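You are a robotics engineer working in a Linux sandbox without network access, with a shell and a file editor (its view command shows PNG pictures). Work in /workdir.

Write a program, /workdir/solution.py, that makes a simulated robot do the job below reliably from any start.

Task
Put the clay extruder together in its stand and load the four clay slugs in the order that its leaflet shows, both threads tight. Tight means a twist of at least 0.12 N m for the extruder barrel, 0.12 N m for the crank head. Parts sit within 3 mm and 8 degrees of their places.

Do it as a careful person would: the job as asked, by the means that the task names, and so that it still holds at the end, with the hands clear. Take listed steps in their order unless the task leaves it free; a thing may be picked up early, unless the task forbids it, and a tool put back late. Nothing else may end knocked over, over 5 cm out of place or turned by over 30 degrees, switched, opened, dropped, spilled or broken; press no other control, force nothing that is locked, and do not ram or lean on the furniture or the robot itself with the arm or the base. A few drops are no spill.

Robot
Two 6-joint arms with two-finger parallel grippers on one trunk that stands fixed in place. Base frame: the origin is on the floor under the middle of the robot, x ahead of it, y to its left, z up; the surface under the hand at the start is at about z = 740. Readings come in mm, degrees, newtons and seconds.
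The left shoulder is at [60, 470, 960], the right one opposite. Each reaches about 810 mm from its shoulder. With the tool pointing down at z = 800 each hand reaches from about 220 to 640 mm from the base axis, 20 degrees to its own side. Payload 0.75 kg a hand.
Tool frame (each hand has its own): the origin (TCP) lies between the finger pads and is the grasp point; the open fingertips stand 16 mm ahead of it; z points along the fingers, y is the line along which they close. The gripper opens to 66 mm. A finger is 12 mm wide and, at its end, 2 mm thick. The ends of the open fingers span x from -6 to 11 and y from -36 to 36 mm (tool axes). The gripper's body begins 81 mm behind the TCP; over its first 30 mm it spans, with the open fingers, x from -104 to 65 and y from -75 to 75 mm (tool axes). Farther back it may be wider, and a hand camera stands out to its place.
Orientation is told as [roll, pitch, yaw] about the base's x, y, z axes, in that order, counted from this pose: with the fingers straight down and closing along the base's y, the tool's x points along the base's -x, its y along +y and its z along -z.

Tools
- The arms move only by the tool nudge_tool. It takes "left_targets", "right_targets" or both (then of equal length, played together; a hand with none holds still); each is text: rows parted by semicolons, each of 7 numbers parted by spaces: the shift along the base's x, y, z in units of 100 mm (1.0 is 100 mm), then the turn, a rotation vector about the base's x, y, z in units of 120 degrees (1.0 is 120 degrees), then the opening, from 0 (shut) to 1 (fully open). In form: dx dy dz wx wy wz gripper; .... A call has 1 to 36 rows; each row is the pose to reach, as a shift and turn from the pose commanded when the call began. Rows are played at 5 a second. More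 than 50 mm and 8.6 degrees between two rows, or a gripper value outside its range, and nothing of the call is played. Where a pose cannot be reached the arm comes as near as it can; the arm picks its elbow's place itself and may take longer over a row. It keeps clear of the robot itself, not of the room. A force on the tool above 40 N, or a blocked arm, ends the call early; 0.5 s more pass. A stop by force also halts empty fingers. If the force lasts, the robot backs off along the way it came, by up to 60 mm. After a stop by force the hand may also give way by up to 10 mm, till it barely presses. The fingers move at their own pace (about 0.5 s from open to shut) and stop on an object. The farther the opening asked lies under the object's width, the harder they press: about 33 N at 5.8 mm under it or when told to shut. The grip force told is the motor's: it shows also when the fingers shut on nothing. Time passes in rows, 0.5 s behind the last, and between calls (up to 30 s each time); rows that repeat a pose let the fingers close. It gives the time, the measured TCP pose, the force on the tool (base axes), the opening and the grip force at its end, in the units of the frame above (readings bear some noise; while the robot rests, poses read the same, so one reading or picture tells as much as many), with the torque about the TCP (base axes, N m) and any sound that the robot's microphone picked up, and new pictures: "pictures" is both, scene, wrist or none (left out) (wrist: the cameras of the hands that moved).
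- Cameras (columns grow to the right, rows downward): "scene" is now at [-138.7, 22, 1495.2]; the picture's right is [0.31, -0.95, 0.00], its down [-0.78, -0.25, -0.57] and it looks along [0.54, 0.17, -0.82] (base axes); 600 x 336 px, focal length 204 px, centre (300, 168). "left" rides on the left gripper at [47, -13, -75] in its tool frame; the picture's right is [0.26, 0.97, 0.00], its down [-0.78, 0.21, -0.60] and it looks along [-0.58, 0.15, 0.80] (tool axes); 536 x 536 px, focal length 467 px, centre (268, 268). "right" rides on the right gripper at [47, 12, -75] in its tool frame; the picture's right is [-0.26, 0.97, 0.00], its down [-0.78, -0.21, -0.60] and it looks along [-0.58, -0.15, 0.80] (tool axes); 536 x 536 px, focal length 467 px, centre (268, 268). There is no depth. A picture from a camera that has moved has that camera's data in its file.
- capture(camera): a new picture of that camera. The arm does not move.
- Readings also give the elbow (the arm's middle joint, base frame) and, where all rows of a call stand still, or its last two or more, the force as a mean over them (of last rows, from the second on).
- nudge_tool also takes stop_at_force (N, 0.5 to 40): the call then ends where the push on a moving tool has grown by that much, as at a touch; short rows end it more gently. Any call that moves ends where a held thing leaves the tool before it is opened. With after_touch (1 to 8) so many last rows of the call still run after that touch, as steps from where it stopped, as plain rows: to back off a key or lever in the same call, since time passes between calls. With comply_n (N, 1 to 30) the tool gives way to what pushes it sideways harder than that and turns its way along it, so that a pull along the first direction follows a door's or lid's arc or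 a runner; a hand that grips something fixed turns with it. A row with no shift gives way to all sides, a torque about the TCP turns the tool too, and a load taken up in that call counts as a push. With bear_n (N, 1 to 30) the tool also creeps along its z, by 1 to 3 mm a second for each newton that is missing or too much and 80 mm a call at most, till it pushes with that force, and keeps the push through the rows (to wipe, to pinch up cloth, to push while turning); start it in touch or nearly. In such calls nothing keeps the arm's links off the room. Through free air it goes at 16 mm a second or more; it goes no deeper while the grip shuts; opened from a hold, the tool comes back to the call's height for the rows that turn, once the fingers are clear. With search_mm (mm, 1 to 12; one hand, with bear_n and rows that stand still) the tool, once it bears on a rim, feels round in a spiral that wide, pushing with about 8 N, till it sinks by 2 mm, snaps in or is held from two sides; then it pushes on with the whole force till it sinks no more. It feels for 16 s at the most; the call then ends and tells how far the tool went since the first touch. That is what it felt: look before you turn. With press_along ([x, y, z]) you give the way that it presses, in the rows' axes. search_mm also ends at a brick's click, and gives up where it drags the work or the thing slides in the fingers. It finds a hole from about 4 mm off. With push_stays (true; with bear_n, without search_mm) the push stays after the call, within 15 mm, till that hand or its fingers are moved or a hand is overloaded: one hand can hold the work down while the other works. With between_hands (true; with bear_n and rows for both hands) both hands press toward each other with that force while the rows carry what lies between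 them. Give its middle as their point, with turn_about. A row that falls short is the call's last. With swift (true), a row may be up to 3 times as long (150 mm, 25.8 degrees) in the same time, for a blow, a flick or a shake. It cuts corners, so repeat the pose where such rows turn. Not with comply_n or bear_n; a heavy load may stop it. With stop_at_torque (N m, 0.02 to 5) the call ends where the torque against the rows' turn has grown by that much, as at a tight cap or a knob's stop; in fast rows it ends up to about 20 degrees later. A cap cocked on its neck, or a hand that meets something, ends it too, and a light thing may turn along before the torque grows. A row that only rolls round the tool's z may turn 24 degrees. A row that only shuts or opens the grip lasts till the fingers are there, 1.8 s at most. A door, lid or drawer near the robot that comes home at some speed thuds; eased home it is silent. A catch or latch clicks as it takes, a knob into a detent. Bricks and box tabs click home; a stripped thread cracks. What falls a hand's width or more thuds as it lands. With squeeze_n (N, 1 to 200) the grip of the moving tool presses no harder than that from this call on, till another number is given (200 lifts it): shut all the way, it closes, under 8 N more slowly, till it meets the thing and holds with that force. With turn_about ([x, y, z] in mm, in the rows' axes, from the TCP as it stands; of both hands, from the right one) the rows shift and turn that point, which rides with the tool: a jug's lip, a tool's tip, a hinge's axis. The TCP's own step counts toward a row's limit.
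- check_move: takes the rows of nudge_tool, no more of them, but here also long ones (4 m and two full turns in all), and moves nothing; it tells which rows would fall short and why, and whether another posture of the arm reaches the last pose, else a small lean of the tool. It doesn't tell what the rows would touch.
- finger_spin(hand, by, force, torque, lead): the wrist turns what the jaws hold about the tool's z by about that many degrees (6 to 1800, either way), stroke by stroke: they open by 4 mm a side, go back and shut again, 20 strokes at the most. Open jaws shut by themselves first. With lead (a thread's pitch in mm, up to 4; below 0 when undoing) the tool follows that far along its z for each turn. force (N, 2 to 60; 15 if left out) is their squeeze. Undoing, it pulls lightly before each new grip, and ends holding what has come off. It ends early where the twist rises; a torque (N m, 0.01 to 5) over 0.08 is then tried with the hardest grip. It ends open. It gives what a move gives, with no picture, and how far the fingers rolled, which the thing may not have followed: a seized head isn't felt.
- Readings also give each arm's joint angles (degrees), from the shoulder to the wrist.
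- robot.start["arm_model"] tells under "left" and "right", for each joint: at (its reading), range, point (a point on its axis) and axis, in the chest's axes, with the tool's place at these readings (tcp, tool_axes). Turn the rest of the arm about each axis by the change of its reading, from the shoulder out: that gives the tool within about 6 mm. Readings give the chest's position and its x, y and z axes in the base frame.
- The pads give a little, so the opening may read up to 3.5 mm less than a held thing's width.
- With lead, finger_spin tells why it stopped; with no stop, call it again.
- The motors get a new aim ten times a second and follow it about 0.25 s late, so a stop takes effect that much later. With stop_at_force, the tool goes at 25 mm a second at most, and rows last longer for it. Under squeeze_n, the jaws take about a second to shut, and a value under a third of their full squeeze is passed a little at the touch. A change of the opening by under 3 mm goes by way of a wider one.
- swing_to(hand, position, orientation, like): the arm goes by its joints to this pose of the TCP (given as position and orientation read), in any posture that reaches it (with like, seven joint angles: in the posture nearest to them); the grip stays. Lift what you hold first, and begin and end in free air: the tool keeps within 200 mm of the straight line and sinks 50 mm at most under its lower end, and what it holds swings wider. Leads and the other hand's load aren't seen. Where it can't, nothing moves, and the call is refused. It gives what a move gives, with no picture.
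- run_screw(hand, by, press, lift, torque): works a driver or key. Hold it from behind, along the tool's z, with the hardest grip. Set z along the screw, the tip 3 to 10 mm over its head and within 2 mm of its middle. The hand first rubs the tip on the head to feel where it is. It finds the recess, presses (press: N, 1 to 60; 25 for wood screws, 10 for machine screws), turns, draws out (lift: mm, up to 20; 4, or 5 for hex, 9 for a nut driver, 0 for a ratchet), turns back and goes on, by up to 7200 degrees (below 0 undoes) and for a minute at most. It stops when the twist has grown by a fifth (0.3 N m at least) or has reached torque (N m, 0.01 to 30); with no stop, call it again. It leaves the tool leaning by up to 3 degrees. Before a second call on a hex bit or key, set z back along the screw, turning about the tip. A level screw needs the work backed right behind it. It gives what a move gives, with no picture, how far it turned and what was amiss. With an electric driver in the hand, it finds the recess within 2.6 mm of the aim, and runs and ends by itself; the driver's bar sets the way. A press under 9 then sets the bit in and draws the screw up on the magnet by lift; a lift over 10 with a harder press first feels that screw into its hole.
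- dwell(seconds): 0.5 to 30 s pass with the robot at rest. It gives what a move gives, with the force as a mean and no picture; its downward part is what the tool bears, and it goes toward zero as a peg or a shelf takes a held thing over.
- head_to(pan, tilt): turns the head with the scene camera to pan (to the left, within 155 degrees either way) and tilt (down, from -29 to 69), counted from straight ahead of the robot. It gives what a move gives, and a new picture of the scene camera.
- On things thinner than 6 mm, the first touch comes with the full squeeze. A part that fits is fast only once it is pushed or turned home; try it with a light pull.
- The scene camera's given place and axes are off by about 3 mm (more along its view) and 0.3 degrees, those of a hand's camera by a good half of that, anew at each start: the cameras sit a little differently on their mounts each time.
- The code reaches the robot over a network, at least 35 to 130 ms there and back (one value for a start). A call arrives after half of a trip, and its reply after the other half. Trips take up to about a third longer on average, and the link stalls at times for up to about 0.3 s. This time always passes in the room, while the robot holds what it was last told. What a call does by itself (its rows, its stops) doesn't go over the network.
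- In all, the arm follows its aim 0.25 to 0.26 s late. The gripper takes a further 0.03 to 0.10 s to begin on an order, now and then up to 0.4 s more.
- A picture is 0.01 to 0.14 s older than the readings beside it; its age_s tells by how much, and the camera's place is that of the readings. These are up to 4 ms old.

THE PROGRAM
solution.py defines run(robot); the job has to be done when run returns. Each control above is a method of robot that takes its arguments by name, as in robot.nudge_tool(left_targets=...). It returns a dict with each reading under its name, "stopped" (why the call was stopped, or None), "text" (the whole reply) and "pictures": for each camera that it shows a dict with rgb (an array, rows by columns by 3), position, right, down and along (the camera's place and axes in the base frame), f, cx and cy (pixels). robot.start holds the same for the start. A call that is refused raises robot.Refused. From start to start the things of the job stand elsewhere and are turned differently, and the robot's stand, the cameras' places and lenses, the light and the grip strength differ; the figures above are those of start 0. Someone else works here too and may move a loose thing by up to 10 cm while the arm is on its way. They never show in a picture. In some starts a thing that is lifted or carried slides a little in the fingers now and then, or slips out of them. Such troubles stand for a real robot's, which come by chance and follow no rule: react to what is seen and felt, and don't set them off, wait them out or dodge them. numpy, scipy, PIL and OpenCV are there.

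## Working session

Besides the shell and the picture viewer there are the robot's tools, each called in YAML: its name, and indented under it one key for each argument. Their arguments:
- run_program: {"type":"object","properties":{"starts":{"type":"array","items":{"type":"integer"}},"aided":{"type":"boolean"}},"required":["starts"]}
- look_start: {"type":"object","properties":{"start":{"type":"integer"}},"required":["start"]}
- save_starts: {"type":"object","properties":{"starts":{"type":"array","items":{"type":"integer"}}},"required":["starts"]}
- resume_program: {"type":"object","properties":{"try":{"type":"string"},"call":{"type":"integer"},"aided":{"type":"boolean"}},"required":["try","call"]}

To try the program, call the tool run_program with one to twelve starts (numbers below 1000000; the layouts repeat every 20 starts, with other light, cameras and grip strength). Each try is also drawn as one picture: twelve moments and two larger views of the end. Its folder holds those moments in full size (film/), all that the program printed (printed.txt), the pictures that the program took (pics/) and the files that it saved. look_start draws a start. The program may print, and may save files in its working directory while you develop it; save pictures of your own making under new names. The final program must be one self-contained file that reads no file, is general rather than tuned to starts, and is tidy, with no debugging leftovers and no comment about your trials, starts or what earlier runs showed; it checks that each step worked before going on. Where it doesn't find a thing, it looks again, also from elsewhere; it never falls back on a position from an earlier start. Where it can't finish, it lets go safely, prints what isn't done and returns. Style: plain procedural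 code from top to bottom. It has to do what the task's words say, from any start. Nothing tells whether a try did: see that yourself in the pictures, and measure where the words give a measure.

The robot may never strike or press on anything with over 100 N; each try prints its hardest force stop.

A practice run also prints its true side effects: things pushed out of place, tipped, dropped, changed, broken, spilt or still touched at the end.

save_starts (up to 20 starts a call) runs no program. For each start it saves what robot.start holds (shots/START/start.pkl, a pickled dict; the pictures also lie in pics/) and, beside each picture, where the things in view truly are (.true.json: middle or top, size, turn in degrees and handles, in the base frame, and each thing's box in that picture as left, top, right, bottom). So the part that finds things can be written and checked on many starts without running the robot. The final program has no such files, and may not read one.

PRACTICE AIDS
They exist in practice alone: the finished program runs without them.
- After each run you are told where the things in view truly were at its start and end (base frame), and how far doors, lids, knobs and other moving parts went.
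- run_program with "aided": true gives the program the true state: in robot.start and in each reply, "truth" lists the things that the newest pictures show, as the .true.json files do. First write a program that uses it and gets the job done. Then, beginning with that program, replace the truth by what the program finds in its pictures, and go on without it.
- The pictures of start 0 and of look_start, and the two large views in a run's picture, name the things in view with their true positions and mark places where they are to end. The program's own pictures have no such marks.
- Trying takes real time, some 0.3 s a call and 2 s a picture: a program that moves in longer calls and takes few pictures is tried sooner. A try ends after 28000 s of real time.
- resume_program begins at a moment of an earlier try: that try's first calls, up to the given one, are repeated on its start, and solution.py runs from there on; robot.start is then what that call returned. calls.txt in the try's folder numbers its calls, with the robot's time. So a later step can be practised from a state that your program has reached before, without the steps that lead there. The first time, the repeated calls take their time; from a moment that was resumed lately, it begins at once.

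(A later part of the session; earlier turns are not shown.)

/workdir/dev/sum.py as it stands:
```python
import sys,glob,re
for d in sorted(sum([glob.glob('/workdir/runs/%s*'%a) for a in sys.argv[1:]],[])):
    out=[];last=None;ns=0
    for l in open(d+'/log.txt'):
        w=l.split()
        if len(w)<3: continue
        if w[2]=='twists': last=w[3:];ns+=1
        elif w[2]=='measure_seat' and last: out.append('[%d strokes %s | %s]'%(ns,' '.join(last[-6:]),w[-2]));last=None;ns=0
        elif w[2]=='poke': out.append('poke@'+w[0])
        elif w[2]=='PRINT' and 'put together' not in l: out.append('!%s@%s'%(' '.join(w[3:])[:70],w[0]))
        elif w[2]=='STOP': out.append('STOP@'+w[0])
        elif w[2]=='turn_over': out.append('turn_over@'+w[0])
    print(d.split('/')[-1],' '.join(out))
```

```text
truly, at the start (base frame, mm): extruder nozzle middle [298.0, 185.0, 749.0], turned -57.0 degrees; die disc middle [392.0, -37.0, 757.0], turned -73.0 degrees; purple clay slug middle [444.0, 245.0, 747.0], turned 59.0 degrees; pink clay slug middle [453.0, 19.0, 747.0], turned 71.0 degrees; black clay slug middle [559.0, 335.0, 747.0], turned 52.0 degrees; brass piston middle [248.0, 49.0, 748.0], turned 59.0 degrees; extruder barrel middle [489.0, -67.0, 783.0], turned -6.0 degrees; crank head middle [516.0, 269.0, 779.0], turned -70.0 degrees; die rest middle [392.0, -37.0, 747.0], turned -73.0 degrees; label middle [393.0, 473.0, 802.0], turned -90.0 degrees; extruder stand middle [425.0, 135.0, 765.0], turned -90.0 degrees; label stand middle [395.0, 473.0, 771.0], turned -90.0 degrees; round yellow stone middle [430.0, -185.0, 745.0], turned -105.0 degrees; small daisy stone middle [330.0, -232.0, 745.0], turned -70.0 degrees; purple teardrop stone middle [398.0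, -234.0, 745.0], turned -115.0 degrees; pink mailer right inner wall middle [343.0, 563.0, 741.0], turned to -0.0 degrees (shut 90.0, open 0.0)
truly, at the end (base frame, mm): extruder nozzle middle [425.0, 135.0, 791.0], turned -33.0 degrees; extruder barrel middle [425.0, 135.0, 833.0], turned -34.0 degrees; crank head middle [425.0, 135.0, 904.0], turned -133.0 degrees; label middle [393.0, 473.0, 802.0], turned -90.0 degrees; label stand middle [395.0, 473.0, 771.0], turned -90.0 degrees; brass necklace middle [394.0, -390.0, 753.0], turned -90.0 degrees; setting pad middle [395.0, -390.0, 745.0], turned -90.0 degrees; pink mailer right inner wall middle [343.0, 563.0, 741.0], turned to -0.0 degrees (shut 90.0, open 0.0); pink mailer right outer wall middle [343.0, 625.0, 741.0], turned to -0.0 degrees (shut 90.0, open 0.0); pink mailer right front ear middle [265.0, 634.0, 741.0], turned to -0.0 degrees (shut 90.0, open 0.0); pink mailer right back ear middle [421.0, 634.0, 741.0], turned to 0.0 degrees (shut 90.0, open 0.0); small daisy stone middle [330.0, -232.0, 745.0], turned -70.0 degrees; purple teardrop stone middle [398.0, -234.0, 745.0], turned -115.0 degrees; pink mailer right lid wing middle [503.0, 641.0, 741.0], turned to 0.0 degrees (shut 90.0, open 0.0); pink mailer middle [343.0, 735.0, 741.0], turned -90.0 degrees; pink mailer front wall middle [263.0, 735.0, 741.0], turned to 0.0 degrees (shut 90.0, open 0.0)
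truly, parts that move: pink mailer right inner wall turns from 90 (shut) to 0 (open) degrees: -0 at the start, -0 to -0 on the way, -0 at the end; pink mailer right wall top turns from 90 (shut) to 0 (open) degrees: -0 at the start, -0 to -0 on the way, -0 at the end; pink mailer right outer wall turns from 90 (shut) to 0 (open) degrees: -0 at the start, -0 to -0 on the way, -0 at the end; pink mailer right front ear turns from 90 (shut) to 0 (open) degrees: -0 at the start, -0 to -0 on the way, -0 at the end; pink mailer right back ear turns from 90 (shut) to 0 (open) degrees: 0 at the start, 0 to 0 on the way, 0 at the end; pink mailer right lid wing turns from 90 (shut) to 0 (open) degrees: 0 at the start, 0 to 0 on the way, 0 at the end; pink mailer front wall turns from 90 (shut) to 0 (open) degrees: 0 at the start, 0 to 0 on the way, 0 at the end
The extruder is put together and loaded, and both threads are tight.

start 269: the program ran to its end; ended at 1073 s after 565 calls; force stops 0; side effects: none; picture: runs/041_start269/film.png
truly, at the start (base frame, mm): extruder nozzle middle [538.0, 118.0, 749.0], turned 51.0 degrees; die disc middle [540.0, -14.0, 757.0], turned -74.0 degrees; purple clay slug middle [371.0, 263.0, 747.0], turned -173.0 degrees; black clay slug middle [556.0, 222.0, 747.0], turned 158.0 degrees; brass piston middle [336.0, 30.0, 748.0], turned 30.0 degrees; extruder barrel middle [341.0, -25.0, 783.0], turned 152.0 degrees; crank head middle [421.0, 242.0, 779.0], turned -178.0 degrees; label middle [393.0, 423.0, 802.0], turned -90.0 degrees; label stand middle [395.0, 423.0, 771.0], turned -90.0 degrees; extruder stand middle [425.0, 85.0, 765.0], turned -90.0 degrees; pink mailer right inner wall middle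 [343.0, 513.0, 741.0], turned to -0.0 degrees (shut 90.0, open 0.0); oval teal stone middle [365.0, -235.0, 745.0], turned -90.0 degrees; die rest middle [540.0, -14.0, 747.0], turned -74.0 degrees; pink mailer right wall top middle [343.0, 544.0, 741.0], turned to -0.0 degrees (shut 90.0, open 0.0); round yellow stone middle [430.0, -235.0, 745.0], turned -105.0 degrees; small daisy stone middle [330.0, -282.0, 745.0], turned -70.0 degrees
truly, at the end (base frame, mm): extruder nozzle middle [425.0, 85.0, 791.0], turned 28.0 degrees; extruder barrel middle [425.0, 85.0, 833.0], turned 154.0 degrees; crank head middle [425.0, 85.0, 904.0], turned -137.0 degrees; label middle [393.0, 423.0, 802.0], turned -90.0 degrees; label stand middle [395.0, 423.0, 771.0], turned -90.0 degrees; brass necklace middle [394.0, -440.0, 753.0], turned -90.0 degrees; pink mailer right inner wall middle [343.0, 513.0, 741.0], turned to -0.0 degrees (shut 90.0, open 0.0); setting pad middle [395.0, -440.0, 745.0], turned -90.0 degrees; pink mailer right outer wall middle [343.0, 575.0, 741.0], turned to -0.0 degrees (shut 90.0, open 0.0); pink mailer right front ear middle [265.0, 584.0, 741.0], turned to -0.0 degrees (shut 90.0, open 0.0); pink mailer right back ear middle [421.0, 584.0, 741.0], turned to 0.0 degrees (shut 90.0, open 0.0); small daisy stone middle [330.0, -282.0, 745.0], turned -70.0 degrees; pink mailer right lid wing middle [503.0, 591.0, 741.0], turned to 0.0 degrees (shut 90.0, open 0.0); pink mailer middle [343.0, 685.0, 741.0], turned -90.0 degrees; pink mailer front wall middle [264.0, 685.0, 741.0], turned to 0.0 degrees (shut 90.0, open 0.0); pink mailer back wall middle [423.0, 685.0, 741.0], turned to -0.0 degrees (shut 90.0, open 0.0)
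truly, parts that move: pink mailer right inner wall turns from 90 (shut) to 0 (open) degrees: -0 at the start, -0 to -0 on the way, -0 at the end; pink mailer right wall top turns from 90 (shut) to 0 (open) degrees: -0 at the start, -0 to -0 on the way, -0 at the end; pink mailer right outer wall turns from 90 (shut) to 0 (open) degrees: -0 at the start, -0 to -0 on the way, -0 at the end; pink mailer right front ear turns from 90 (shut) to 0 (open) degrees: -0 at the start, -0 to -0 on the way, -0 at the end; pink mailer right back ear turns from 90 (shut) to 0 (open) degrees: 0 at the start, 0 to 0 on the way, 0 at the end; pink mailer right lid wing turns from 90 (shut) to 0 (open) degrees: 0 at the start, 0 to 0 on the way, 0 at the end; pink mailer front wall turns from 90 (shut) to 0 (open) degrees: 0 at the start, 0 to 0 on the way, 0 at the end; pink mailer back wall turns from 90 (shut) to 0 (open) degrees: -0 at the start, -0 to -0 on the way, -0 at the end
The extruder is put together and loaded, and both threads are tight.

start 272: the program ran to its end; ended at 1121 s after 588 calls; force stops 0; side effects: none; picture: runs/041_start272/film.png
truly, at the start (base frame, mm): extruder nozzle middle [445.0, -150.0, 749.0], turned 69.0 degrees; die disc middle [274.0, -54.0, 757.0], turned -81.0 degrees; pink clay slug middle [359.0, -28.0, 747.0], turned -175.0 degrees; black clay slug middle [296.0, 232.0, 747.0], turned 62.0 degrees; brass piston middle [455.0, -61.0, 748.0], turned -90.0 degrees; extruder barrel middle [464.0, -3.0, 783.0], turned 84.0 degrees; crank head middle [377.0, 257.0, 779.0], turned -127.0 degrees; extruder stand middle [375.0, 85.0, 765.0], turned -90.0 degrees; die rest middle [274.0, -54.0, 747.0], turned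 -81.0 degrees; label middle [343.0, 423.0, 802.0], turned -90.0 degrees; oval teal stone middle [315.0, -235.0, 745.0], turned -90.0 degrees; label stand middle [345.0, 423.0, 771.0], turned -90.0 degrees; round yellow stone middle [380.0, -235.0, 745.0], turned -105.0 degrees; extruder leaflet middle [619.0, 68.0, 873.0], turned -90.0 degrees; small daisy stone middle [280.0, -282.0, 745.0], turned -70.0 degrees; purple teardrop stone middle [348.0, -284.0, 745.0], turned -115.0 degrees
truly, at the end (base frame, mm): extruder nozzle middle [375.0, 85.0, 791.0], turned 88.0 degrees; extruder barrel middle [375.0, 85.0, 833.0], turned 123.0 degrees; crank head middle [375.0, 85.0, 904.0], turned -140.0 degrees; label middle [343.0, 423.0, 802.0], turned -90.0 degrees; label stand middle [345.0, 423.0, 771.0], turned -90.0 degrees; brass necklace middle [344.0, -440.0, 753.0], turned -90.0 degrees; setting pad middle [345.0, -440.0, 745.0], turned -90.0 degrees; pink mailer right inner wall middle [293.0, 513.0, 741.0], turned to -0.0 degrees (shut 90.0, open 0.0); pink mailer right wall top middle [293.0, 544.0, 741.0], turned to -0.0 degrees (shut 90.0, open 0.0); pink mailer right outer wall middle [293.0, 575.0, 741.0], turned to -0.0 degrees (shut 90.0, open 0.0); pink mailer right back ear middle [371.0, 584.0, 741.0], turned to 0.0 degrees (shut 90.0, open 0.0); pink mailer right front ear middle [215.0, 584.0, 741.0], turned to -0.0 degrees (shut 90.0, open 0.0); pink mailer right lid wing middle [453.0, 591.0, 741.0], turned to 0.0 degrees (shut 90.0, open 0.0); purple teardrop stone middle [348.0, -284.0, 745.0], turned -115.0 degrees; necklace leaflet middle [614.0, -440.0, 873.0], turned -90.0 degrees; small daisy stone middle [280.0, -282.0, 745.0], turned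 -70.0 degrees
truly, parts that move: pink mailer right inner wall turns from 90 (shut) to 0 (open) degrees: -0 at the start, -0 to -0 on the way, -0 at the end; pink mailer right outer wall turns from 90 (shut) to 0 (open) degrees: -0 at the start, -0 to -0 on the way, -0 at the end; pink mailer right back ear turns from 90 (shut) to 0 (open) degrees: 0 at the start, 0 to 0 on the way, 0 at the end; pink mailer right front ear turns from 90 (shut) to 0 (open) degrees: -0 at the start, -0 to -0 on the way, -0 at the end; pink mailer right lid wing turns from 90 (shut) to 0 (open) degrees: 0 at the start, 0 to 0 on the way, 0 at the end; pink mailer right wall top turns from 90 (shut) to 0 (open) degrees: -0 at the start, -0 to -0 on the way, -0 at the end; pink mailer front wall turns from 90 (shut) to 0 (open) degrees: 0 at the start, 0 to 0 on the way, 0 at the end
The extruder is put together and loaded, and both threads are tight.

start 274: the program ran to its end; ended at 1134 s after 585 calls; force stops 0; side effects: none; picture: runs/041_start274/film.png
truly, at the start (base frame, mm): extruder nozzle middle [460.0, -272.0, 749.0], turned 77.0 degrees; die disc middle [381.0, -200.0, 757.0], turned -91.0 degrees; purple clay slug middle [410.0, 134.0, 747.0], turned -170.0 degrees; black clay slug middle [450.0, 129.0, 747.0], turned 43.0 degrees; brass piston middle [548.0, -89.0, 748.0], turned -52.0 degrees; extruder barrel middle [307.0, -176.0, 783.0], turned -143.0 degrees; crank head middle [314.0, 55.0, 779.0], turned 13.0 degrees; label middle [393.0, 323.0, 802.0], turned -90.0 degrees; extruder stand middle [425.0, -15.0, 765.0], turned -90.0 degrees; label stand middle [395.0, 323.0, 771.0], turned -90.0 degrees; die rest middle [381.0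, -200.0, 747.0], turned -91.0 degrees; oval teal stone middle [365.0, -335.0, 745.0], turned -90.0 degrees; round yellow stone middle [430.0, -335.0, 745.0], turned -105.0 degrees; small daisy stone middle [330.0, -382.0, 745.0], turned -70.0 degrees; pink mailer right inner wall middle [343.0, 413.0, 741.0], turned to -0.0 degrees (shut 90.0, open 0.0); purple teardrop stone middle [398.0, -384.0, 745.0], turned -115.0 degrees
truly, at the end (base frame, mm): extruder nozzle middle [425.0, -15.0, 791.0], turned 87.0 degrees; extruder barrel middle [425.0, -15.0, 833.0], turned -144.0 degrees; crank head middle [425.0, -15.0, 904.0], turned -39.0 degrees; label middle [393.0, 323.0, 802.0], turned -90.0 degrees; brass necklace middle [394.0, -540.0, 753.0], turned -90.0 degrees; pink mailer right outer wall middle [343.0, 475.0, 741.0], turned to -0.0 degrees (shut 90.0, open 0.0); pink mailer right inner wall middle [343.0, 413.0, 741.0], turned to -0.0 degrees (shut 90.0, open 0.0); small daisy stone middle [330.0, -382.0, 745.0], turned -70.0 degrees; setting pad middle [395.0, -540.0, 745.0], turned -90.0 degrees; pink mailer right front ear middle [265.0, 484.0, 741.0], turned to -0.0 degrees (shut 90.0, open 0.0); purple teardrop stone middle [398.0, -384.0, 745.0], turned -115.0 degrees; pink mailer right back ear middle [421.0, 484.0, 741.0], turned to 0.0 degrees (shut 90.0, open 0.0); pink mailer middle [343.0, 585.0, 741.0], turned -90.0 degrees; label stand middle [395.0, 323.0, 771.0], turned -90.0 degrees; oval teal stone middle [365.0, -335.0, 745.0], turned -90.0 degrees; pink mailer front wall middle [264.0, 585.0, 741.0], turned to 0.0 degrees (shut 90.0, open 0.0)
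truly, parts that move: pink mailer right inner wall turns from 90 (shut) to 0 (open) degrees: -0 at the start, -0 to -0 on the way, -0 at the end; pink mailer right outer wall turns from 90 (shut) to 0 (open) degrees: -0 at the start, -0 to -0 on the way, -0 at the end; pink mailer right front ear turns from 90 (shut) to 0 (open) degrees: -0 at the start, -0 to -0 on the way, -0 at the end; pink mailer right back ear turns from 90 (shut) to 0 (open) degrees: 0 at the start, 0 to 0 on the way, 0 at the end; pink mailer front wall turns from 90 (shut) to 0 (open) degrees: 0 at the start, 0 to 0 on the way, 0 at the end; pink mailer back wall turns from 90 (shut) to 0 (open) degrees: -0 at the start, -0 to -0 on the way, -0 at the end; pink mailer right lid wing turns from 90 (shut) to 0 (open) degrees: 0 at the start, 0 to 0 on the way, 0 at the end; pink mailer right wall top turns from 90 (shut) to 0 (open) degrees: -0 at the start, -0 to -0 on the way, -0 at the end
The extruder is put together and loaded, and both threads are tight.

start 278: the program ran to its end; ended at 507 s after 220 calls; force stops 1, the hardest at 40 N; side effects: ex nozzle is still touched; picture: runs/041_start278/film.png
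truly, at the start (base frame, mm): extruder nozzle middle [549.0, -182.0, 749.0], turned -124.0 degrees; die disc middle [606.0, -36.0, 757.0], turned -101.0 degrees; purple clay slug middle [370.0, -64.0, 747.0], turned 85.0 degrees; white clay slug middle [408.0, 191.0, 747.0], turned 56.0 degrees; black clay slug middle [499.0, 194.0, 747.0], turned -72.0 degrees; brass piston middle [361.0, -126.0, 748.0], turned -28.0 degrees; extruder barrel middle [395.0, -235.0, 783.0], turned 67.0 degrees; crank head middle [555.0, 225.0, 779.0], turned 19.0 degrees; label middle [443.0, 373.0, 802.0], turned -90.0 degrees; extruder stand middle [475.0, 35.0, 765.0], turned -90.0 degrees; label stand middle [445.0, 373.0, 771.0], turned -90.0 degrees; oval teal stone middle [415.0, -285.0, 745.0], turned -90.0 degrees; small daisy stone middle [380.0, -332.0, 745.0], turned -70.0 degrees; round yellow stone middle [480.0, -285.0, 745.0], turned -105.0 degrees; purple teardrop stone middle [448.0, -334.0, 745.0], turned -115.0 degrees; pink mailer right inner wall middle [393.0, 463.0, 741.0], turned to -0.0 degrees (shut 90.0, open 0.0)
truly, at the end (base frame, mm): extruder nozzle middle [319.0, -474.0, 971.0], turned 159.0 degrees; die disc middle [318.0, -474.0, 968.0], turned -124.0 degrees; black clay slug middle [499.0, 194.0, 747.0], turned -72.0 degrees; extruder barrel middle [395.0, -235.0, 783.0], turned 67.0 degrees; crank head middle [555.0, 225.0, 779.0], turned 19.0 degrees; label middle [443.0, 373.0, 802.0], turned -90.0 degrees; brass necklace middle [444.0, -490.0, 753.0], turned -90.0 degrees; pink mailer right inner wall middle [393.0, 463.0, 741.0], turned to -0.0 degrees (shut 90.0, open 0.0); pink mailer right front ear middle [315.0, 534.0, 741.0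], turned to -0.0 degrees (shut 90.0, open 0.0); pink mailer right outer wall middle [393.0, 525.0, 741.0], turned to -0.0 degrees (shut 90.0, open 0.0); setting pad middle [445.0, -490.0, 745.0], turned -90.0 degrees; label stand middle [445.0, 373.0, 771.0], turned -90.0 degrees; small daisy stone middle [380.0, -332.0, 745.0], turned -70.0 degrees; pink mailer right back ear middle [471.0, 534.0, 741.0], turned to 0.0 degrees (shut 90.0, open 0.0); pink mailer front wall middle [313.0, 635.0, 741.0], turned to 0.0 degrees (shut 90.0, open 0.0); purple teardrop stone middle [448.0, -334.0, 745.0], turned -115.0 degrees
truly, parts that move: pink mailer right inner wall turns from 90 (shut) to 0 (open) degrees: -0 at the start, -0 to -0 on the way, -0 at the end; pink mailer right front ear turns from 90 (shut) to 0 (open) degrees: -0 at the start, -0 to -0 on the way, -0 at the end; pink mailer right outer wall turns from 90 (shut) to 0 (open) degrees: -0 at the start, -0 to -0 on the way, -0 at the end; pink mailer right back ear turns from 90 (shut) to 0 (open) degrees: 0 at the start, 0 to 0 on the way, 0 at the end; pink mailer front wall turns from 90 (shut) to 0 (open) degrees: 0 at the start, 0 to 0 on the way, 0 at the end; pink mailer back wall turns from 90 (shut) to 0 (open) degrees: -0 at the start, -0 to -0 on the way, -0 at the end; pink mailer right wall top turns from 90 (shut) to 0 (open) degrees: -0 at the start, -0 to -0 on the way, -0 at the end; pink mailer right lid wing turns from 90 (shut) to 0 (open) degrees: 0 at the start, 0 to 0 on the way, 0 at the end
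Trouble with the die: the right arm was stopped: stopped in row 4 (right hand): the force on the tool passed its limit at 40 N (the readings are from after the stop); the commanded pose is now the measured one
Trouble with the die: the extruder doesn't show as it should
Trouble with the die: the extruder doesn't show as it should
Trouble with the die: the extruder doesn't show as it should
Trouble with the die: the extruder doesn't show as it should
Trouble with the die: the extruder doesn't show as it should
Stopped, because the die could not be put in its place. Not done: the die, the barrel, the purple slug, the white slug, the pink slug, the black slug, the piston, the crank.

start 283: the program ran to its end; ended at 1733 s after 822 calls; force stops 0; side effects: none; picture: runs/041_start283/film.png
truly, at the start (base frame, mm): extruder nozzle middle [605.0, -53.0, 749.0], turned 104.0 degrees; die disc middle [402.0, -212.0, 757.0], turned -95.0 degrees; purple clay slug middle [344.0, 182.0, 747.0], turned -49.0 degrees; white clay slug middle [615.0, 21.0, 747.0], turned -88.0 degrees; pink clay slug middle [287.0, -99.0, 747.0], turned 75.0 degrees; black clay slug middle [330.0, 55.0, 747.0], turned 102.0 degrees; brass piston middle [526.0, 121.0, 748.0], turned 21.0 degrees; extruder barrel middle [384.0, 6.0, 783.0], turned -38.0 degrees; crank head middle [456.0, 142.0, 779.0], turned 147.0 degrees; label middle [443.0, 323.0, 802.0], turned -90.0 degrees; label stand middle [445.0, 323.0, 771.0], turned -90.0 degrees; pink mailer right inner wall middle [393.0, 413.0, 741.0], turned to -0.0 degrees (shut 90.0, open 0.0); pink mailer right wall top middle [393.0, 444.0, 741.0], turned to -0.0 degrees (shut 90.0, open 0.0); pink mailer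 right outer wall middle [393.0, 475.0, 741.0], turned to -0.0 degrees (shut 90.0, open 0.0); pink mailer right back ear middle [471.0, 484.0, 741.0], turned to 0.0 degrees (shut 90.0, open 0.0); pink mailer right front ear middle [315.0, 484.0, 741.0], turned to -0.0 degrees (shut 90.0, open 0.0)
truly, at the end (base frame, mm): extruder nozzle middle [475.0, -15.0, 791.0], turned 87.0 degrees; brass piston middle [474.0, -15.0, 858.0], turned 86.0 degrees; extruder barrel middle [475.0, -15.0, 833.0], turned 21.0 degrees; crank head middle [475.0, -15.0, 904.0], turned -142.0 degrees; pink mailer right front ear middle [315.0, 484.0, 741.0], turned to -0.0 degrees (shut 90.0, open 0.0); label middle [443.0, 323.0, 802.0], turned -90.0 degrees; pink mailer right outer wall middle [393.0, 475.0, 741.0], turned to -0.0 degrees (shut 90.0, open 0.0); pink mailer right wall top middle [393.0, 444.0, 741.0], turned to -0.0 degrees (shut 90.0, open 0.0); pink mailer right inner wall middle [393.0, 413.0, 741.0], turned to -0.0 degrees (shut 90.0, open 0.0); small daisy stone middle [380.0, -382.0, 745.0], turned -70.0 degrees; brass necklace middle [444.0, -540.0, 753.0], turned -90.0 degrees; pink mailer front wall middle [314.0, 585.0, 741.0], turned to 0.0 degrees (shut 90.0, open 0.0); setting pad middle [445.0, -540.0, 745.0], turned -90.0 degrees; pink mailer middle [393.0, 585.0, 741.0], turned -90.0 degrees; pink mailer right back ear middle [471.0, 484.0, 741.0], turned to 0.0 degrees (shut 90.0, open 0.0); purple teardrop stone middle [448.0, -384.0, 745.0], turned -115.0 degrees
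truly, parts that move: pink mailer right inner wall turns from 90 (shut) to 0 (open) degrees: -0 at the start, -0 to -0 on the way, -0 at the end; pink mailer right wall top turns from 90 (shut) to 0 (open) degrees: -0 at the start, -0 to -0 on the way, -0 at the end; pink mailer right outer wall turns from 90 (shut) to 0 (open) degrees: -0 at the start, -0 to -0 on the way, -0 at the end; pink mailer right back ear turns from 90 (shut) to 0 (open) degrees: 0 at the start, 0 to 0 on the way, 0 at the end; pink mailer right front ear turns from 90 (shut) to 0 (open) degrees: -0 at the start, -0 to -0 on the way, -0 at the end; pink mailer front wall turns from 90 (shut) to 0 (open) degrees: 0 at the start, 0 to 0 on the way, 0 at the end; pink mailer right lid wing turns from 90 (shut) to 0 (open) degrees: 0 at the start, 0 to 0 on the way, 0 at the end; pink mailer back wall turns from 90 (shut) to 0 (open) degrees: -0 at the start, -0 to -0 on the way, -0 at the end
Trouble with the die: the right arm was stopped: stopped in row 7 (right hand): the held thing left the tool; the commanded pose is now the measured one
Trouble with the black slug: the black slug is no longer where it was
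Trouble with the black slug: the black slug was not found
The extruder is put together and loaded, and both threads are tight.

start 295: the program ran to its end; ended at 1321 s after 680 calls; force stops 0; side effects: none; picture: runs/041_start295/film.png
truly, at the start (base frame, mm): extruder nozzle middle [273.0, 90.0, 749.0], turned 95.0 degrees; die disc middle [425.0, -325.0, 757.0], turned -115.0 degrees; purple clay slug middle [519.0, -133.0, 747.0], turned 172.0 degrees; white clay slug middle [447.0, -5.0, 747.0], turned 166.0 degrees; pink clay slug middle [286.0, -127.0, 747.0], turned 155.0 degrees; black clay slug middle [548.0, -34.0, 747.0], turned -89.0 degrees; brass piston middle [369.0, 78.0, 748.0], turned 47.0 degrees; extruder barrel middle [552.0, -388.0, 783.0], turned -164.0 degrees; crank head middle [439.0, 62.0, 779.0], turned -17.0 degrees; label middle [393.0, 223.0, 802.0], turned -90.0 degrees; label stand middle [395.0, 223.0, 771.0], turned -90.0 degrees; pink mailer right inner wall middle [343.0, 313.0, 741.0], turned to -0.0 degrees (shut 90.0, open 0.0); pink mailer right wall top middle [343.0, 344.0, 741.0], turned to -0.0 degrees (shut 90.0, open 0.0); extruder stand middle [425.0, -115.0, 765.0], turned -90.0 degrees; pink mailer right outer wall middle [343.0, 375.0, 741.0], turned to -0.0 degrees (shut 90.0, open 0.0); pink mailer right front ear middle [265.0, 384.0, 741.0], turned to -0.0 degrees (shut 90.0, open 0.0)
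truly, at the end (base frame, mm): extruder nozzle middle [425.0, -115.0, 791.0], turned 27.0 degrees; brass piston middle [424.0, -115.0, 858.0], turned 49.0 degrees; extruder barrel middle [425.0, -115.0, 833.0], turned -122.0 degrees; crank head middle [425.0, -115.0, 904.0], turned 26.0 degrees; small daisy stone middle [330.0, -482.0, 745.0], turned -70.0 degrees; oval teal stone middle [365.0, -435.0, 745.0], turned -90.0 degrees; pink mailer middle [343.0, 485.0, 741.0], turned -90.0 degrees; purple teardrop stone middle [398.0, -484.0, 745.0], turned -115.0 degrees; pink mailer front wall middle [264.0, 485.0, 741.0], turned to 0.0 degrees (shut 90.0, open 0.0); round yellow stone middle [430.0, -435.0, 745.0], turned -105.0 degrees; pink mailer back wall middle [423.0, 485.0, 741.0], turned to -0.0 degrees (shut 90.0, open 0.0); pink mailer right outer wall middle [343.0, 375.0, 741.0], turned to -0.0 degrees (shut 90.0, open 0.0); pink mailer right front ear middle [265.0, 384.0, 741.0], turned to -0.0 degrees (shut 90.0, open 0.0); pink mailer left outer wall middle [343.0, 595.0, 741.0], turned to -0.0 degrees (shut 90.0, open 0.0); square pink stone middle [465.0, -482.0, 745.0], turned -80.0 degrees; pink mailer right back ear middle [421.0, 384.0, 741.0], turned to 0.0 degrees (shut 90.0, open 0.0)
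truly, parts that move: pink mailer right inner wall turns from 90 (shut) to 0 (open) degrees: -0 at the start, -0 to -0 on the way, -0 at the end; pink mailer right wall top turns from 90 (shut) to 0 (open) degrees: -0 at the start, -0 to -0 on the way, -0 at the end; pink mailer right outer wall turns from 90 (shut) to 0 (open) degrees: -0 at the start, -0 to -0 on the way, -0 at the end; pink mailer right front ear turns from 90 (shut) to 0 (open) degrees: -0 at the start, -0 to -0 on the way, -0 at the end; pink mailer front wall turns from 90 (shut) to 0 (open) degrees: 0 at the start, 0 to 0 on the way, 0 at the end; pink mailer back wall turns from 90 (shut) to 0 (open) degrees: -0 at the start, -0 to -0 on the way, -0 at the end; pink mailer right back ear turns from 90 (shut) to 0 (open) degrees: 0 at the start, 0 to 0 on the way, 0 at the end; pink mailer left outer wall turns from 90 (shut) to 0 (open) degrees: -0 at the start, -0 to -0 on the way, -0 at the end
Trouble with the crank: the right arm was stopped: stopped in row 11 (right hand): the held thing left the tool; the commanded pose is now the measured one
The extruder is put together and loaded, and both threads are tight.

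start 291: the program ran to its end; ended at 1198 s after 662 calls; force stops 0; side effects: none; picture: runs/041_start291/film.png
truly, at the start (base frame, mm): extruder nozzle middle [492.0, -127.0, 749.0], turned -9.0 degrees; die disc middle [311.0, -198.0, 757.0], turned -105.0 degrees; brass piston middle [490.0, -177.0, 748.0], turned -103.0 degrees; extruder barrel middle [417.0, 118.0, 783.0], turned -132.0 degrees; crank head middle [489.0, 43.0, 779.0], turned -140.0 degrees; label middle [343.0, 273.0, 802.0], turned -90.0 degrees; label stand middle [345.0, 273.0, 771.0], turned -90.0 degrees; die rest middle [311.0, -198.0, 747.0], turned -105.0 degrees; extruder stand middle [375.0, -65.0, 765.0], turned -90.0 degrees; pink mailer right inner wall middle [293.0, 363.0, 741.0], turned to -0.0 degrees (shut 90.0, open 0.0); round yellow stone middle [380.0, -385.0, 745.0], turned -105.0 degrees; pink mailer right outer wall middle [293.0, 425.0, 741.0], turned to -0.0 degrees (shut 90.0, open 0.0); pink mailer right back ear middle [371.0, 434.0, 741.0], turned to 0.0 degrees (shut 90.0, open 0.0); extruder leaflet middle [666.0, -114.0, 873.0], turned -96.0 degrees; pink mailer right front ear middle [215.0, 434.0, 741.0], turned to -0.0 degrees (shut 90.0, open 0.0); pink mailer right lid wing middle [453.0, 441.0, 741.0], turned to 0.0 degrees (shut 90.0, open 0.0)
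truly, at the end (base frame, mm): extruder nozzle middle [375.0, -65.0, 791.0], turned -33.0 degrees; brass piston middle [375.0, -65.0, 858.0], turned -89.0 degrees; extruder barrel middle [375.0, -65.0, 833.0], turned 179.0 degrees; crank head middle [375.0, -65.0, 904.0], turned -151.0 degrees; purple teardrop stone middle [348.0, -434.0, 745.0], turned -115.0 degrees; small daisy stone middle [280.0, -432.0, 745.0], turned -70.0 degrees; pink mailer right back ear middle [371.0, 434.0, 741.0], turned to 0.0 degrees (shut 90.0, open 0.0); pink mailer right outer wall middle [293.0, 425.0, 741.0], turned to -0.0 degrees (shut 90.0, open 0.0); square pink stone middle [415.0, -432.0, 745.0], turned -80.0 degrees; pink mailer back wall middle [373.0, 535.0, 741.0], turned to -0.0 degrees (shut 90.0, open 0.0); pink mailer middle [293.0, 535.0, 741.0], turned -90.0 degrees; round yellow stone middle [380.0, -385.0, 745.0], turned -105.0 degrees; brass necklace middle [344.0, -590.0, 753.0], turned -90.0 degrees; label middle [343.0, 273.0, 802.0], turned -90.0 degrees; setting pad middle [345.0, -590.0, 745.0], turned -90.0 degrees; pink mailer right inner wall middle [293.0, 363.0, 741.0], turned to -0.0 degrees (shut 90.0, open 0.0)
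truly, parts that move: pink mailer right inner wall turns from 90 (shut) to 0 (open) degrees: -0 at the start, -0 to -0 on the way, -0 at the end; pink mailer right outer wall turns from 90 (shut) to 0 (open) degrees: -0 at the start, -0 to -0 on the way, -0 at the end; pink mailer right back ear turns from 90 (shut) to 0 (open) degrees: 0 at the start, 0 to 0 on the way, 0 at the end; pink mailer right front ear turns from 90 (shut) to 0 (open) degrees: -0 at the start, -0 to -0 on the way, -0 at the end; pink mailer right lid wing turns from 90 (shut) to 0 (open) degrees: 0 at the start, 0 to 0 on the way, 0 at the end; pink mailer back wall turns from 90 (shut) to 0 (open) degrees: -0 at the start, -0 to -0 on the way, -0 at the end; pink mailer front wall turns from 90 (shut) to 0 (open) degrees: 0 at the start, 0 to 0 on the way, 0 at the end; pink mailer right wall top turns from 90 (shut) to 0 (open) degrees: -0 at the start, -0 to -0 on the way, -0 at the end
Trouble with the pink slug: the pink slug is no longer where it was
The extruder is put together and loaded, and both threads are tight.

start 286: the program ran to its end; ended at 1278 s after 681 calls; force stops 0; side effects: none; picture: runs/041_start286/film.png
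truly, at the start (base frame, mm): extruder nozzle middle [442.0, -215.0, 749.0], turned 96.0 degrees; die disc middle [490.0, -130.0, 757.0], turned -59.0 degrees; brass piston middle [423.0, -123.0, 748.0], turned -178.0 degrees; extruder barrel middle [515.0, 192.0, 783.0], turned 13.0 degrees; crank head middle [440.0, 178.0, 779.0], turned 131.0 degrees; extruder stand middle [475.0, 35.0, 765.0], turned -90.0 degrees; label middle [443.0, 373.0, 802.0], turned -90.0 degrees; oval teal stone middle [415.0, -285.0, 745.0], turned -90.0 degrees; label stand middle [445.0, 373.0, 771.0], turned -90.0 degrees; small daisy stone middle [380.0, -332.0, 745.0], turned -70.0 degrees; round yellow stone middle [480.0, -285.0, 745.0], turned -105.0 degrees; purple teardrop stone middle [448.0, -334.0, 745.0], turned -115.0 degrees; die rest middle [490.0, -130.0, 747.0], turned -59.0 degrees; square pink stone middle [515.0, -332.0, 745.0], turned -80.0 degrees; pink mailer right inner wall middle [393.0, 463.0, 741.0], turned to -0.0 degrees (shut 90.0, open 0.0); brass necklace middle [444.0, -490.0, 753.0], turned -90.0 degrees
truly, at the end (base frame, mm): extruder nozzle middle [475.0, 35.0, 791.0], turned 147.0 degrees; extruder barrel middle [475.0, 35.0, 833.0], turned -24.0 degrees; crank head middle [475.0, 35.0, 904.0], turned 41.0 degrees; label middle [443.0, 373.0, 802.0], turned -90.0 degrees; pink mailer right inner wall middle [393.0, 463.0, 741.0], turned to -0.0 degrees (shut 90.0, open 0.0); pink mailer right front ear middle [315.0, 534.0, 741.0], turned to -0.0 degrees (shut 90.0, open 0.0); brass necklace middle [444.0, -490.0, 753.0], turned -90.0 degrees; pink mailer right outer wall middle [393.0, 525.0, 741.0], turned to -0.0 degrees (shut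 90.0, open 0.0); setting pad middle [445.0, -490.0, 745.0], turned -90.0 degrees; label stand middle [445.0, 373.0, 771.0], turned -90.0 degrees; small daisy stone middle [380.0, -332.0, 745.0], turned -70.0 degrees; pink mailer right back ear middle [471.0, 534.0, 741.0], turned to 0.0 degrees (shut 90.0, open 0.0); pink mailer front wall middle [313.0, 635.0, 741.0], turned to 0.0 degrees (shut 90.0, open 0.0); purple teardrop stone middle [448.0, -334.0, 745.0], turned -115.0 degrees; pink mailer middle [393.0, 635.0, 741.0], turned -90.0 degrees; pink mailer back wall middle [473.0, 635.0, 741.0], turned to -0.0 degrees (shut 90.0, open 0.0)
truly, parts that move: pink mailer right inner wall turns from 90 (shut) to 0 (open) degrees: -0 at the start, -0 to -0 on the way, -0 at the end; pink mailer right front ear turns from 90 (shut) to 0 (open) degrees: -0 at the start, -0 to -0 on the way, -0 at the end; pink mailer right wall top turns from 90 (shut) to 0 (open) degrees: -0 at the start, -0 to -0 on the way, -0 at the end; pink mailer right outer wall turns from 90 (shut) to 0 (open) degrees: -0 at the start, -0 to -0 on the way, -0 at the end; pink mailer right back ear turns from 90 (shut) to 0 (open) degrees: 0 at the start, 0 to 0 on the way, 0 at the end; pink mailer front wall turns from 90 (shut) to 0 (open) degrees: 0 at the start, 0 to 0 on the way, 0 at the end; pink mailer right lid wing turns from 90 (shut) to 0 (open) degrees: 0 at the start, 0 to 0 on the way, 0 at the end; pink mailer back wall turns from 90 (shut) to 0 (open) degrees: -0 at the start, -0 to -0 on the way, -0 at the end
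The extruder is put together and loaded, and both threads are tight.
```

```bash
cd /workdir; python3 dev/sum.py 041; grep -n "" runs/041_start278/log.txt | awk -F: '{print}' | sed -n '/CHECKPOINT die/,$p' | cut -d: -f2- | cut -c1-230 | head -90
```

```text
041_start260 !Trouble with the nozzle: the nozzle is no longer where it was@39 [4 strokes 25 26 26 25 48 46 | -0.12] [9 strokes 38 37 | 0.80]
041_start262 [4 strokes 29 27 29 27 33 31 | 1.09] [7 strokes 22 22 24 28 33 27 | 0.78]
041_start265 [4 strokes 19 18 35 30 32 34 | 0.01] [6 strokes 32 24 30 29 42 34 | 0.53]
041_start267 [5 strokes 24 23 25 23 47 44 | 0.54] [7 strokes 21 19 25 25 30 27 | 0.72]
041_start269 [4 strokes 1 10 21 16 38 33 | 0.64] [7 strokes 18 16 28 13 44 37 | 0.22]
041_start272 [4 strokes 26 26 24 23 27 25 | -0.16] [7 strokes 23 19 27 25 42 37 | 0.37]
041_start274 [4 strokes 24 21 26 27 46 42 | 0.15] [7 strokes 33 25 32 29 35 32 | 0.78]
041_start278 poke@97 poke@124 poke@144 poke@168 STOP@186 poke@187 !Trouble with the die: the right arm was stopped: stopped in row 4 (rig@187 !Trouble with the die: the extruder doesn't show as it should@192 !Trouble with the die: the extruder doesn't show as it should@197 !Trouble with the die: the extruder doesn't show as it should@202 !Trouble with the die: the extruder doesn't show as it should@207 poke@214 poke@216 !Trouble with the die: the extruder doesn't show as it should@216 !Stopped, because the die could not be put in its place. Not done: the @219
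041_start283 STOP@91 !Trouble with the die: the right arm was stopped: stopped in row 7 (rig@92 [9 strokes 18 14 24 23 37 34 | 0.26] !Trouble with the black slug: the black slug is no longer where it was@431 !Trouble with the black slug: the black slug was not found@493 [14 strokes 34 32 | -0.38]
041_start286 [8 strokes 26 26 28 28 45 41 | 1.05] [13 strokes 29 26 27 24 15 19 | -0.27]
041_start291 [4 strokes 30 26 30 29 55 50 | -0.38] !Trouble with the pink slug: the pink slug is no longer where it was@329 [6 strokes 27 23 28 25 30 27 | 0.67]
041_start295 [5 strokes 28 28 | 1.29] STOP@466 !Trouble with the crank: the right arm was stopped: stopped in row 11 (@467 turn_over@474 [6 strokes 27 26 26 24 31 29 | 0.03]
  66  147.8 CHECKPOINT die
  67  153.5   travel right 6s miss [1.  0.2 0.7]
  68  154.6 locate   die
  68  154.6 look_at  right [606. -30. 742.] 270 0.00
  69  159.9   travel right 5s miss [-0.2  1.2  0.6]
  70  160.7   fit fit_part share 0.97 n 38 p [611.5 -34.  753.2] r [-0.   0.2 -0. ] sd [1.5 0.7 1.9 0.5 0.5 0. ] from [608. -36. 755.]
  70  160.7   plan  die -> {score=-0.92 arm=right R=R[-46.4 133.5  16.9]}
  70  160.7 pick  right die (-0.30 3 16) R[-46.4 133.5  16.9]
  71  164.6   travel right 4s miss [-0.5  0.2 -0.8]
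  72  165.3   fit fit_part share 0.76 n 78 p [611.9 -38.  758.9] r [-0.2  0.2 -0. ] sd [0.6 0.3 0.3 0.4 0.4 0. ] from [611.5 -34.  753.2]
  73  167.0   steer 2.5 4 6.2,1.2,-4.5/0.5 -0.5,1.7,-0.3/0.4 | lead [ 0.   0.1 -0.1  0.2 -0.1 -0.1]
  78  174.9   steer 1.1 1.3 3.6,4.9,-6.4/0.4 0.2,-1.9,-3.8/0.3 -1.2,0.8,1.4/0.3 -1.4,0.7,0.2/0.3 0.5,0.7,2.1/0.4 0.5,0.0,0.9/0.2 | lead [ 0.   0.1 -0.2  0.2  0.2 -0.2]
  79  176.5   fingers 0 -> 23.5 13.5
  80  178.5 put_in  right die
  81  179.3   fit measure_load share 0.97 n 67 p [ 2.5 -0.  15.1] r [  46.5 -133.9  -17. ] sd [0.6 0.2 1.1 0.6 0.7 0.6] from [ 2.1 -0.  15.5]
  82  183.4   travel right 4s miss [1.3 0.6 1.5]
  83  184.2   fit measure_load share 0.96 n 66 p [ 2.4  0.1 15.1] r [  46.4 -133.4  -17.1] sd [0.6 0.2 1.1 0.6 0.7 0.6] from [ 2.5 -0.  15.1]
  83  184.2   fit measure_mouth share 0.86 n 624 p [479.3  36.8 804.3] r [-0.2  0.3  0.9] sd [0.1 0.1 0.1 0.1 0.1 0.1] from [478.4  35.5 800.3]
  83  184.2   measure_mouth   -> (R[-0.2  0.3  0.9] [480.7  38.5 803.4])
  84  186.1   steer 2 3 3.7,3.2,-0.6/0.5 0.2,-0.9,-1.3/0.2 | lead [-0.   0.   0.1  0.3 -0.1 -0.2]
  85  186.9   fit measure_load share 1.00 n 66 p [ 2.9  0.2 14.1] r [  46.2 -132.6  -17.2] sd [0.6 0.2 1.1 0.6 0.7 0.6] from [ 2.4  0.1 15.1]
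  85  186.9   fingertip_room right -> -5.67
  90  194.9   steer 0.6 1.5 0.5,-0.1,-5.7/0.9 1.6,0.2,0.9/0.1 0.9,0.5,0.6/0.3 0.1,-0.6,-0.8/0.1 0.7,-0.3,0.8/0.3 0.2,-0.4,-0.1/0.2 | lead [-0.2  0.2 -0.1  0.5 -0.1 -0.4]
  90  194.9   line_up  right die -> (R[ 0.   0.4 70.4] [480.7  38.5 803.4])
  90  194.9   lower  right die R[ 0.   0.4 70.4] [480.7  38.5 803.4] -> True
  92  197.6   fingers 66.0 -> 65.9 0.2
  93  199.8   rise 29.3 [ 1.2  0.9 29.5]
  93  199.8 check_inside  right die
  94  207.1   travel right 7s miss [-1.2  1.2 -1. ]
  95  207.9   fit measure_mouth share 0.84 n 872 p [478.1  35.3 803.3] r [-0.5  0.4  0.7] sd [0.  0.  0.1 0.1 0.1 0.1] from [478.4  35.5 800.3]
  95  207.9   measure_mouth   -> (R[-0.5  0.4  0.7] [478.1  35.1 804.1])
  95  207.9 look_at  right [478.4  35.5 805.3] 200
  96  214.8   travel right 7s miss [1.  0.1 0.2]
  97  215.6   fit fallen die lean 3 hd -0 share 0.79 n 51 p [474.4  32.3 802.9] r [-0.   3.1 -2.6] sd [1.  0.8 1.7 2.2 2.  7.7] from [478.4  35.5 805.3]
  97  215.6   fit fallen die lean 24 hd 81 share 0.62 n 45 p [479.8  37.4 801.5] r [-16.1  21.5  87. ] sd [1.3 1.  2.  1.8 3.9 8.1] from [483.9  45.1 805.3]
  97  215.6   fit fallen die lean 4 hd 9 share 0.77 n 52 p [473.6  31.6 804.2] r [-0.7  3.8 -1.3] sd [1.  0.8 1.7 2.1 1.9 7. ] from [467.4  35.5 805.3]
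  97  215.6   fit fallen die lean 9 hd 146 share 0.65 n 53 p [476.   31.5 802.9] r [-5.1 -7.4  1.4] sd [1.2 0.9 1.9 2.5 2.6 7.2] from [483.9  26.  805.3]
  97  215.6   perched  right die -> None
  97  215.6 poke  right [ -0.    5.5 -10. ] 8
  98  218.4   travel right 3s miss [2.1 1.5 5.6]
  99  219.2   fit measure_mouth share 0.83 n 786 p [478.6  33.9 803.4] r [-0.5  0.2  0.2] sd [0.1 0.1 0.1 0.1 0.1 0.1] from [478.4  35.5 800.3]
  99  219.2   measure_mouth   -> (R[-0.5  0.2  0.2] [478.2  33.6 804. ])
 100  223.2   fingers 0 -> 0.0 14.1
 104  229.5   steer 1.0 3 1.7,4.2,-6.5/0.5 0.1,-1.1,-5.2/0.4 1.1,0.8,4.6/0.8 0.1,0.9,5.4/0.6 -0.4,0.4,0.6/0.2 | lead [-0.  -0.1  0.   0.  -0.1  0. ]
 118  257.4   down 0:2.4,0.1,26.8 0:0.1,-1.2,20.0 0:-0.8,-0.4,15.5 0:0.7,1.1,13.8 0:-0.9,-1.2,8.9 0:0.8,0.5,7.7 0:1.2,0.8,6.6 0:1.6,0.4,6.3 0.5:1.4,-0.3,6.4 1:1.2,-1.0,5.6 1:1.4,-1.0,5.6 2:1.6,-1.1,5.4 4:2.0,-1.2,5.3 8:2.3,-1.5,4.
 119  260.0   rise 42.0 [ 0.6 -0.6 44.9]
 120  261.4   fingers 66.0 -> 65.9 0.1
 121  268.2   travel right 7s miss [ 0.8  0.5 -0.1]
 122  269.0   fit measure_mouth share 0.84 n 868 p [478.2  35.7 803.2] r [-0.7  0.5  0.7] sd [0.  0.  0.1 0.1 0.1 0.1] from [478.4  35.5 800.3]
 122  269.0   measure_mouth   -> (R[-0.7  0.5  0.7] [478.2  35.7 803.9])
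 122  269.0 look_at  right [478.4  35.5 805.3] 200
 123  275.9   travel right 7s miss [0.7 0.4 0.8]
 124  276.7   fit fallen die lean 3 hd 9 share 0.79 n 51 p [474.2  32.8 803. ] r [-0.6  3.4 -2.1] sd [1.  0.8 1.7 2.1 1.9 7.7] from [478.4  35.5 805.3]
 124  276.7   fit fallen die lean 26 hd -171 share 0.63 n 55 p [479.1  35.  799.9] r [-39.6  -6.8 173.2] sd [1.1 0.8 1.7 5.6 4.9 6.4] from [483.9  45.1 805.3]
 124  276.7   fit fallen die lean 4 hd 16 share 0.79 n 52 p [473.4  32.2 804.2] r [-1.2  4.1  1.4] sd [1.  0.8 1.7 2.  1.9 7. ] from [467.4  35.5 805.3]
 124  276.7   fit fallen die lean 3 hd -166 share 0.64 n 54 p [476.   32.4 803.2] r [ 0.7 -2.8  0.2] sd [1.  0.8 1.7 2.7 2.7 7.5] from [483.9  26.  805.3]
 124  276.7   perched  right die -> None
 124  276.7 poke  right [ -0.1   5.5 -10. ] 8
 125  279.5   travel right 3s miss [0.5 0.6 3.3]
 126  280.3   fit measure_mouth share 0.81 n 751 p [478.5  33.8 803.5] r [-0.7  0.3  0.2] sd [0.1 0.1 0.1 0.1 0.1 0.1] from [478.4  35.5 800.3]
 126  280.3   measure_mouth   -> (R[-0.7  0.3  0.2] [478.3  33.7 804. ])
 127  284.5   fingers 0 -> 0.0 11.0
 128  286.1   steer 1.0 3 0.3,4.4,-8.4/0.5 0.3,-0.1,-2.8/0.4 | lead [-0.   0.2 -0.2  0.1  0.1 -0.1]
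 138  306.1   down 0:0.1,-0.5,29.3 0:-1.4,-0.6,21.7 0:-1.1,-0.4,13.9 0:-0.8,-0.8,5.7 0:1.0,-0.4,5.9 0.5:1.4,-0.1,6.3 1:1.6,-0.1,6.0 2:1.7,-0.8,5.4 4:1.5,-1.6,4.9 8:1.9,-1.6,4.4
 139  308.7   rise 42.0 [-0.6 -0.  43.4]
 140  310.1   fingers 66.0 -> 65.8 0.1
 141  316.9   travel right 7s miss [0.1 1.8 0.6]
 142  317.7   fit measure_mouth share 0.83 n 870 p [478.3  35.8 803.4] r [-0.7  0.4  0.6] sd [0.  0.  0.1 0.1 0.1 0.1] from [478.4  35.5 800.3]
 142  317.7   measure_mouth   -> (R[-0.7  0.4  0.6] [478.3  35.8 804.1])
 142  317.7 look_at  right [478.4  35.5 805.3] 200
 143  324.6   travel right 7s miss [0.6 0.9 0.9]
 144  325.4   fit fallen die lean 3 hd 11 share 0.79 n 51 p [474.6  32.6 802.9] r [-0.7  3.4 -1.5] sd [1.  0.8 1.7 2.1 1.9 7.8] from [478.4  35.5 805.3]
 144  325.4   fit fallen die lean 23 hd 79 share 0.60 n 45 p [480.   37.6 801.7] r [-18.2  16.4  60.7] sd [1.3 1.  2.  1.8 3.5 8. ] from [483.9  45.1 805.3]
 144  325.4   fit fallen die lean 4 hd 21 share 0.79 n 52 p [473.8  32.  804.1] r [-1.6  4.  -0.9] sd [1.  0.8 1.7 2.  1.9 7.4] from [467.4  35.5 805.3]
 144  325.4   fit fallen die lean 3 hd -173 share 0.58 n 52 p [476.5  32.3 802.8] r [ 0.5 -3.5 -1.9] sd [1.1 0.8 1.8 2.9 2.7 7.9] from [483.9  26.  805.3]
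 144  325.4   perched  right die -> None
 144  325.4 poke  right [  0.3   5.5 -10. ] 8
 145  328.0   travel right 3s miss [2.7 0.1 2.3]
 146  328.8   fit measure_mouth share 0.82 n 751 p [478.4  34.  803.7] r [-0.7  0.3  0.2] sd [0.1 0.1 0.1 0.1 0.1 0.1] from [478.4  35.5 800.3]
 146  328.8   measure_mouth   -> (R[-0.7  0.3  0.2] [478.2  33.9 804.1])
 147  333.2   fingers 0 -> 0.1 13.6
 148  334.8   steer 1.0 3 2.4,4.4,-8.2/0.2 0.2,0.5,-1.7/0.1 | lead [-0.   0.1 -0.1  0.  -0.   0.1]
 162  362.8   down 0:0.6,0.1,27.1 0:1.2,0.9,25.8 0:-0.2,-0.5,18.1 0:0.2,-0.7,12.3 0:0.0,-0.5,6.4 0:0.7,-0.2,5.6 0:2.3,1.1,6.5 0.5:1.7,0.5,6.8 1:1.7,0.7,6.0 1:1.8,0.7,5.9 2:1.6,0.4,5.9 4:1.3,-1.3,4.9 4:1.5,-1.1,4.5 8:1.7,-1.3,4.3
 163  365.4   rise 42.0 [ 0.2  0.4 39.3]
 164  366.7   fingers 66.0 -> 65.9 0.1
 165  373.6   travel right 7s miss [-0.2  1.   0.3]
 166  374.4   fit measure_mouth share 0.84 n 872 p [478.1  35.8 803.6] r [-0.7  0.4  0.7] sd [0.  0.  0.1 0.1 0.1 0.1] from [478.4  35.5 800.3]
 166  374.4   measure_mouth   -> (R[-0.7  0.4  0.7] [478.   35.8 804.3])
 166  374.4 look_at  right [478.4  35.5 805.3] 200
 167  381.3   travel right 7s miss [-0.1 -0.6 -2.3]
```

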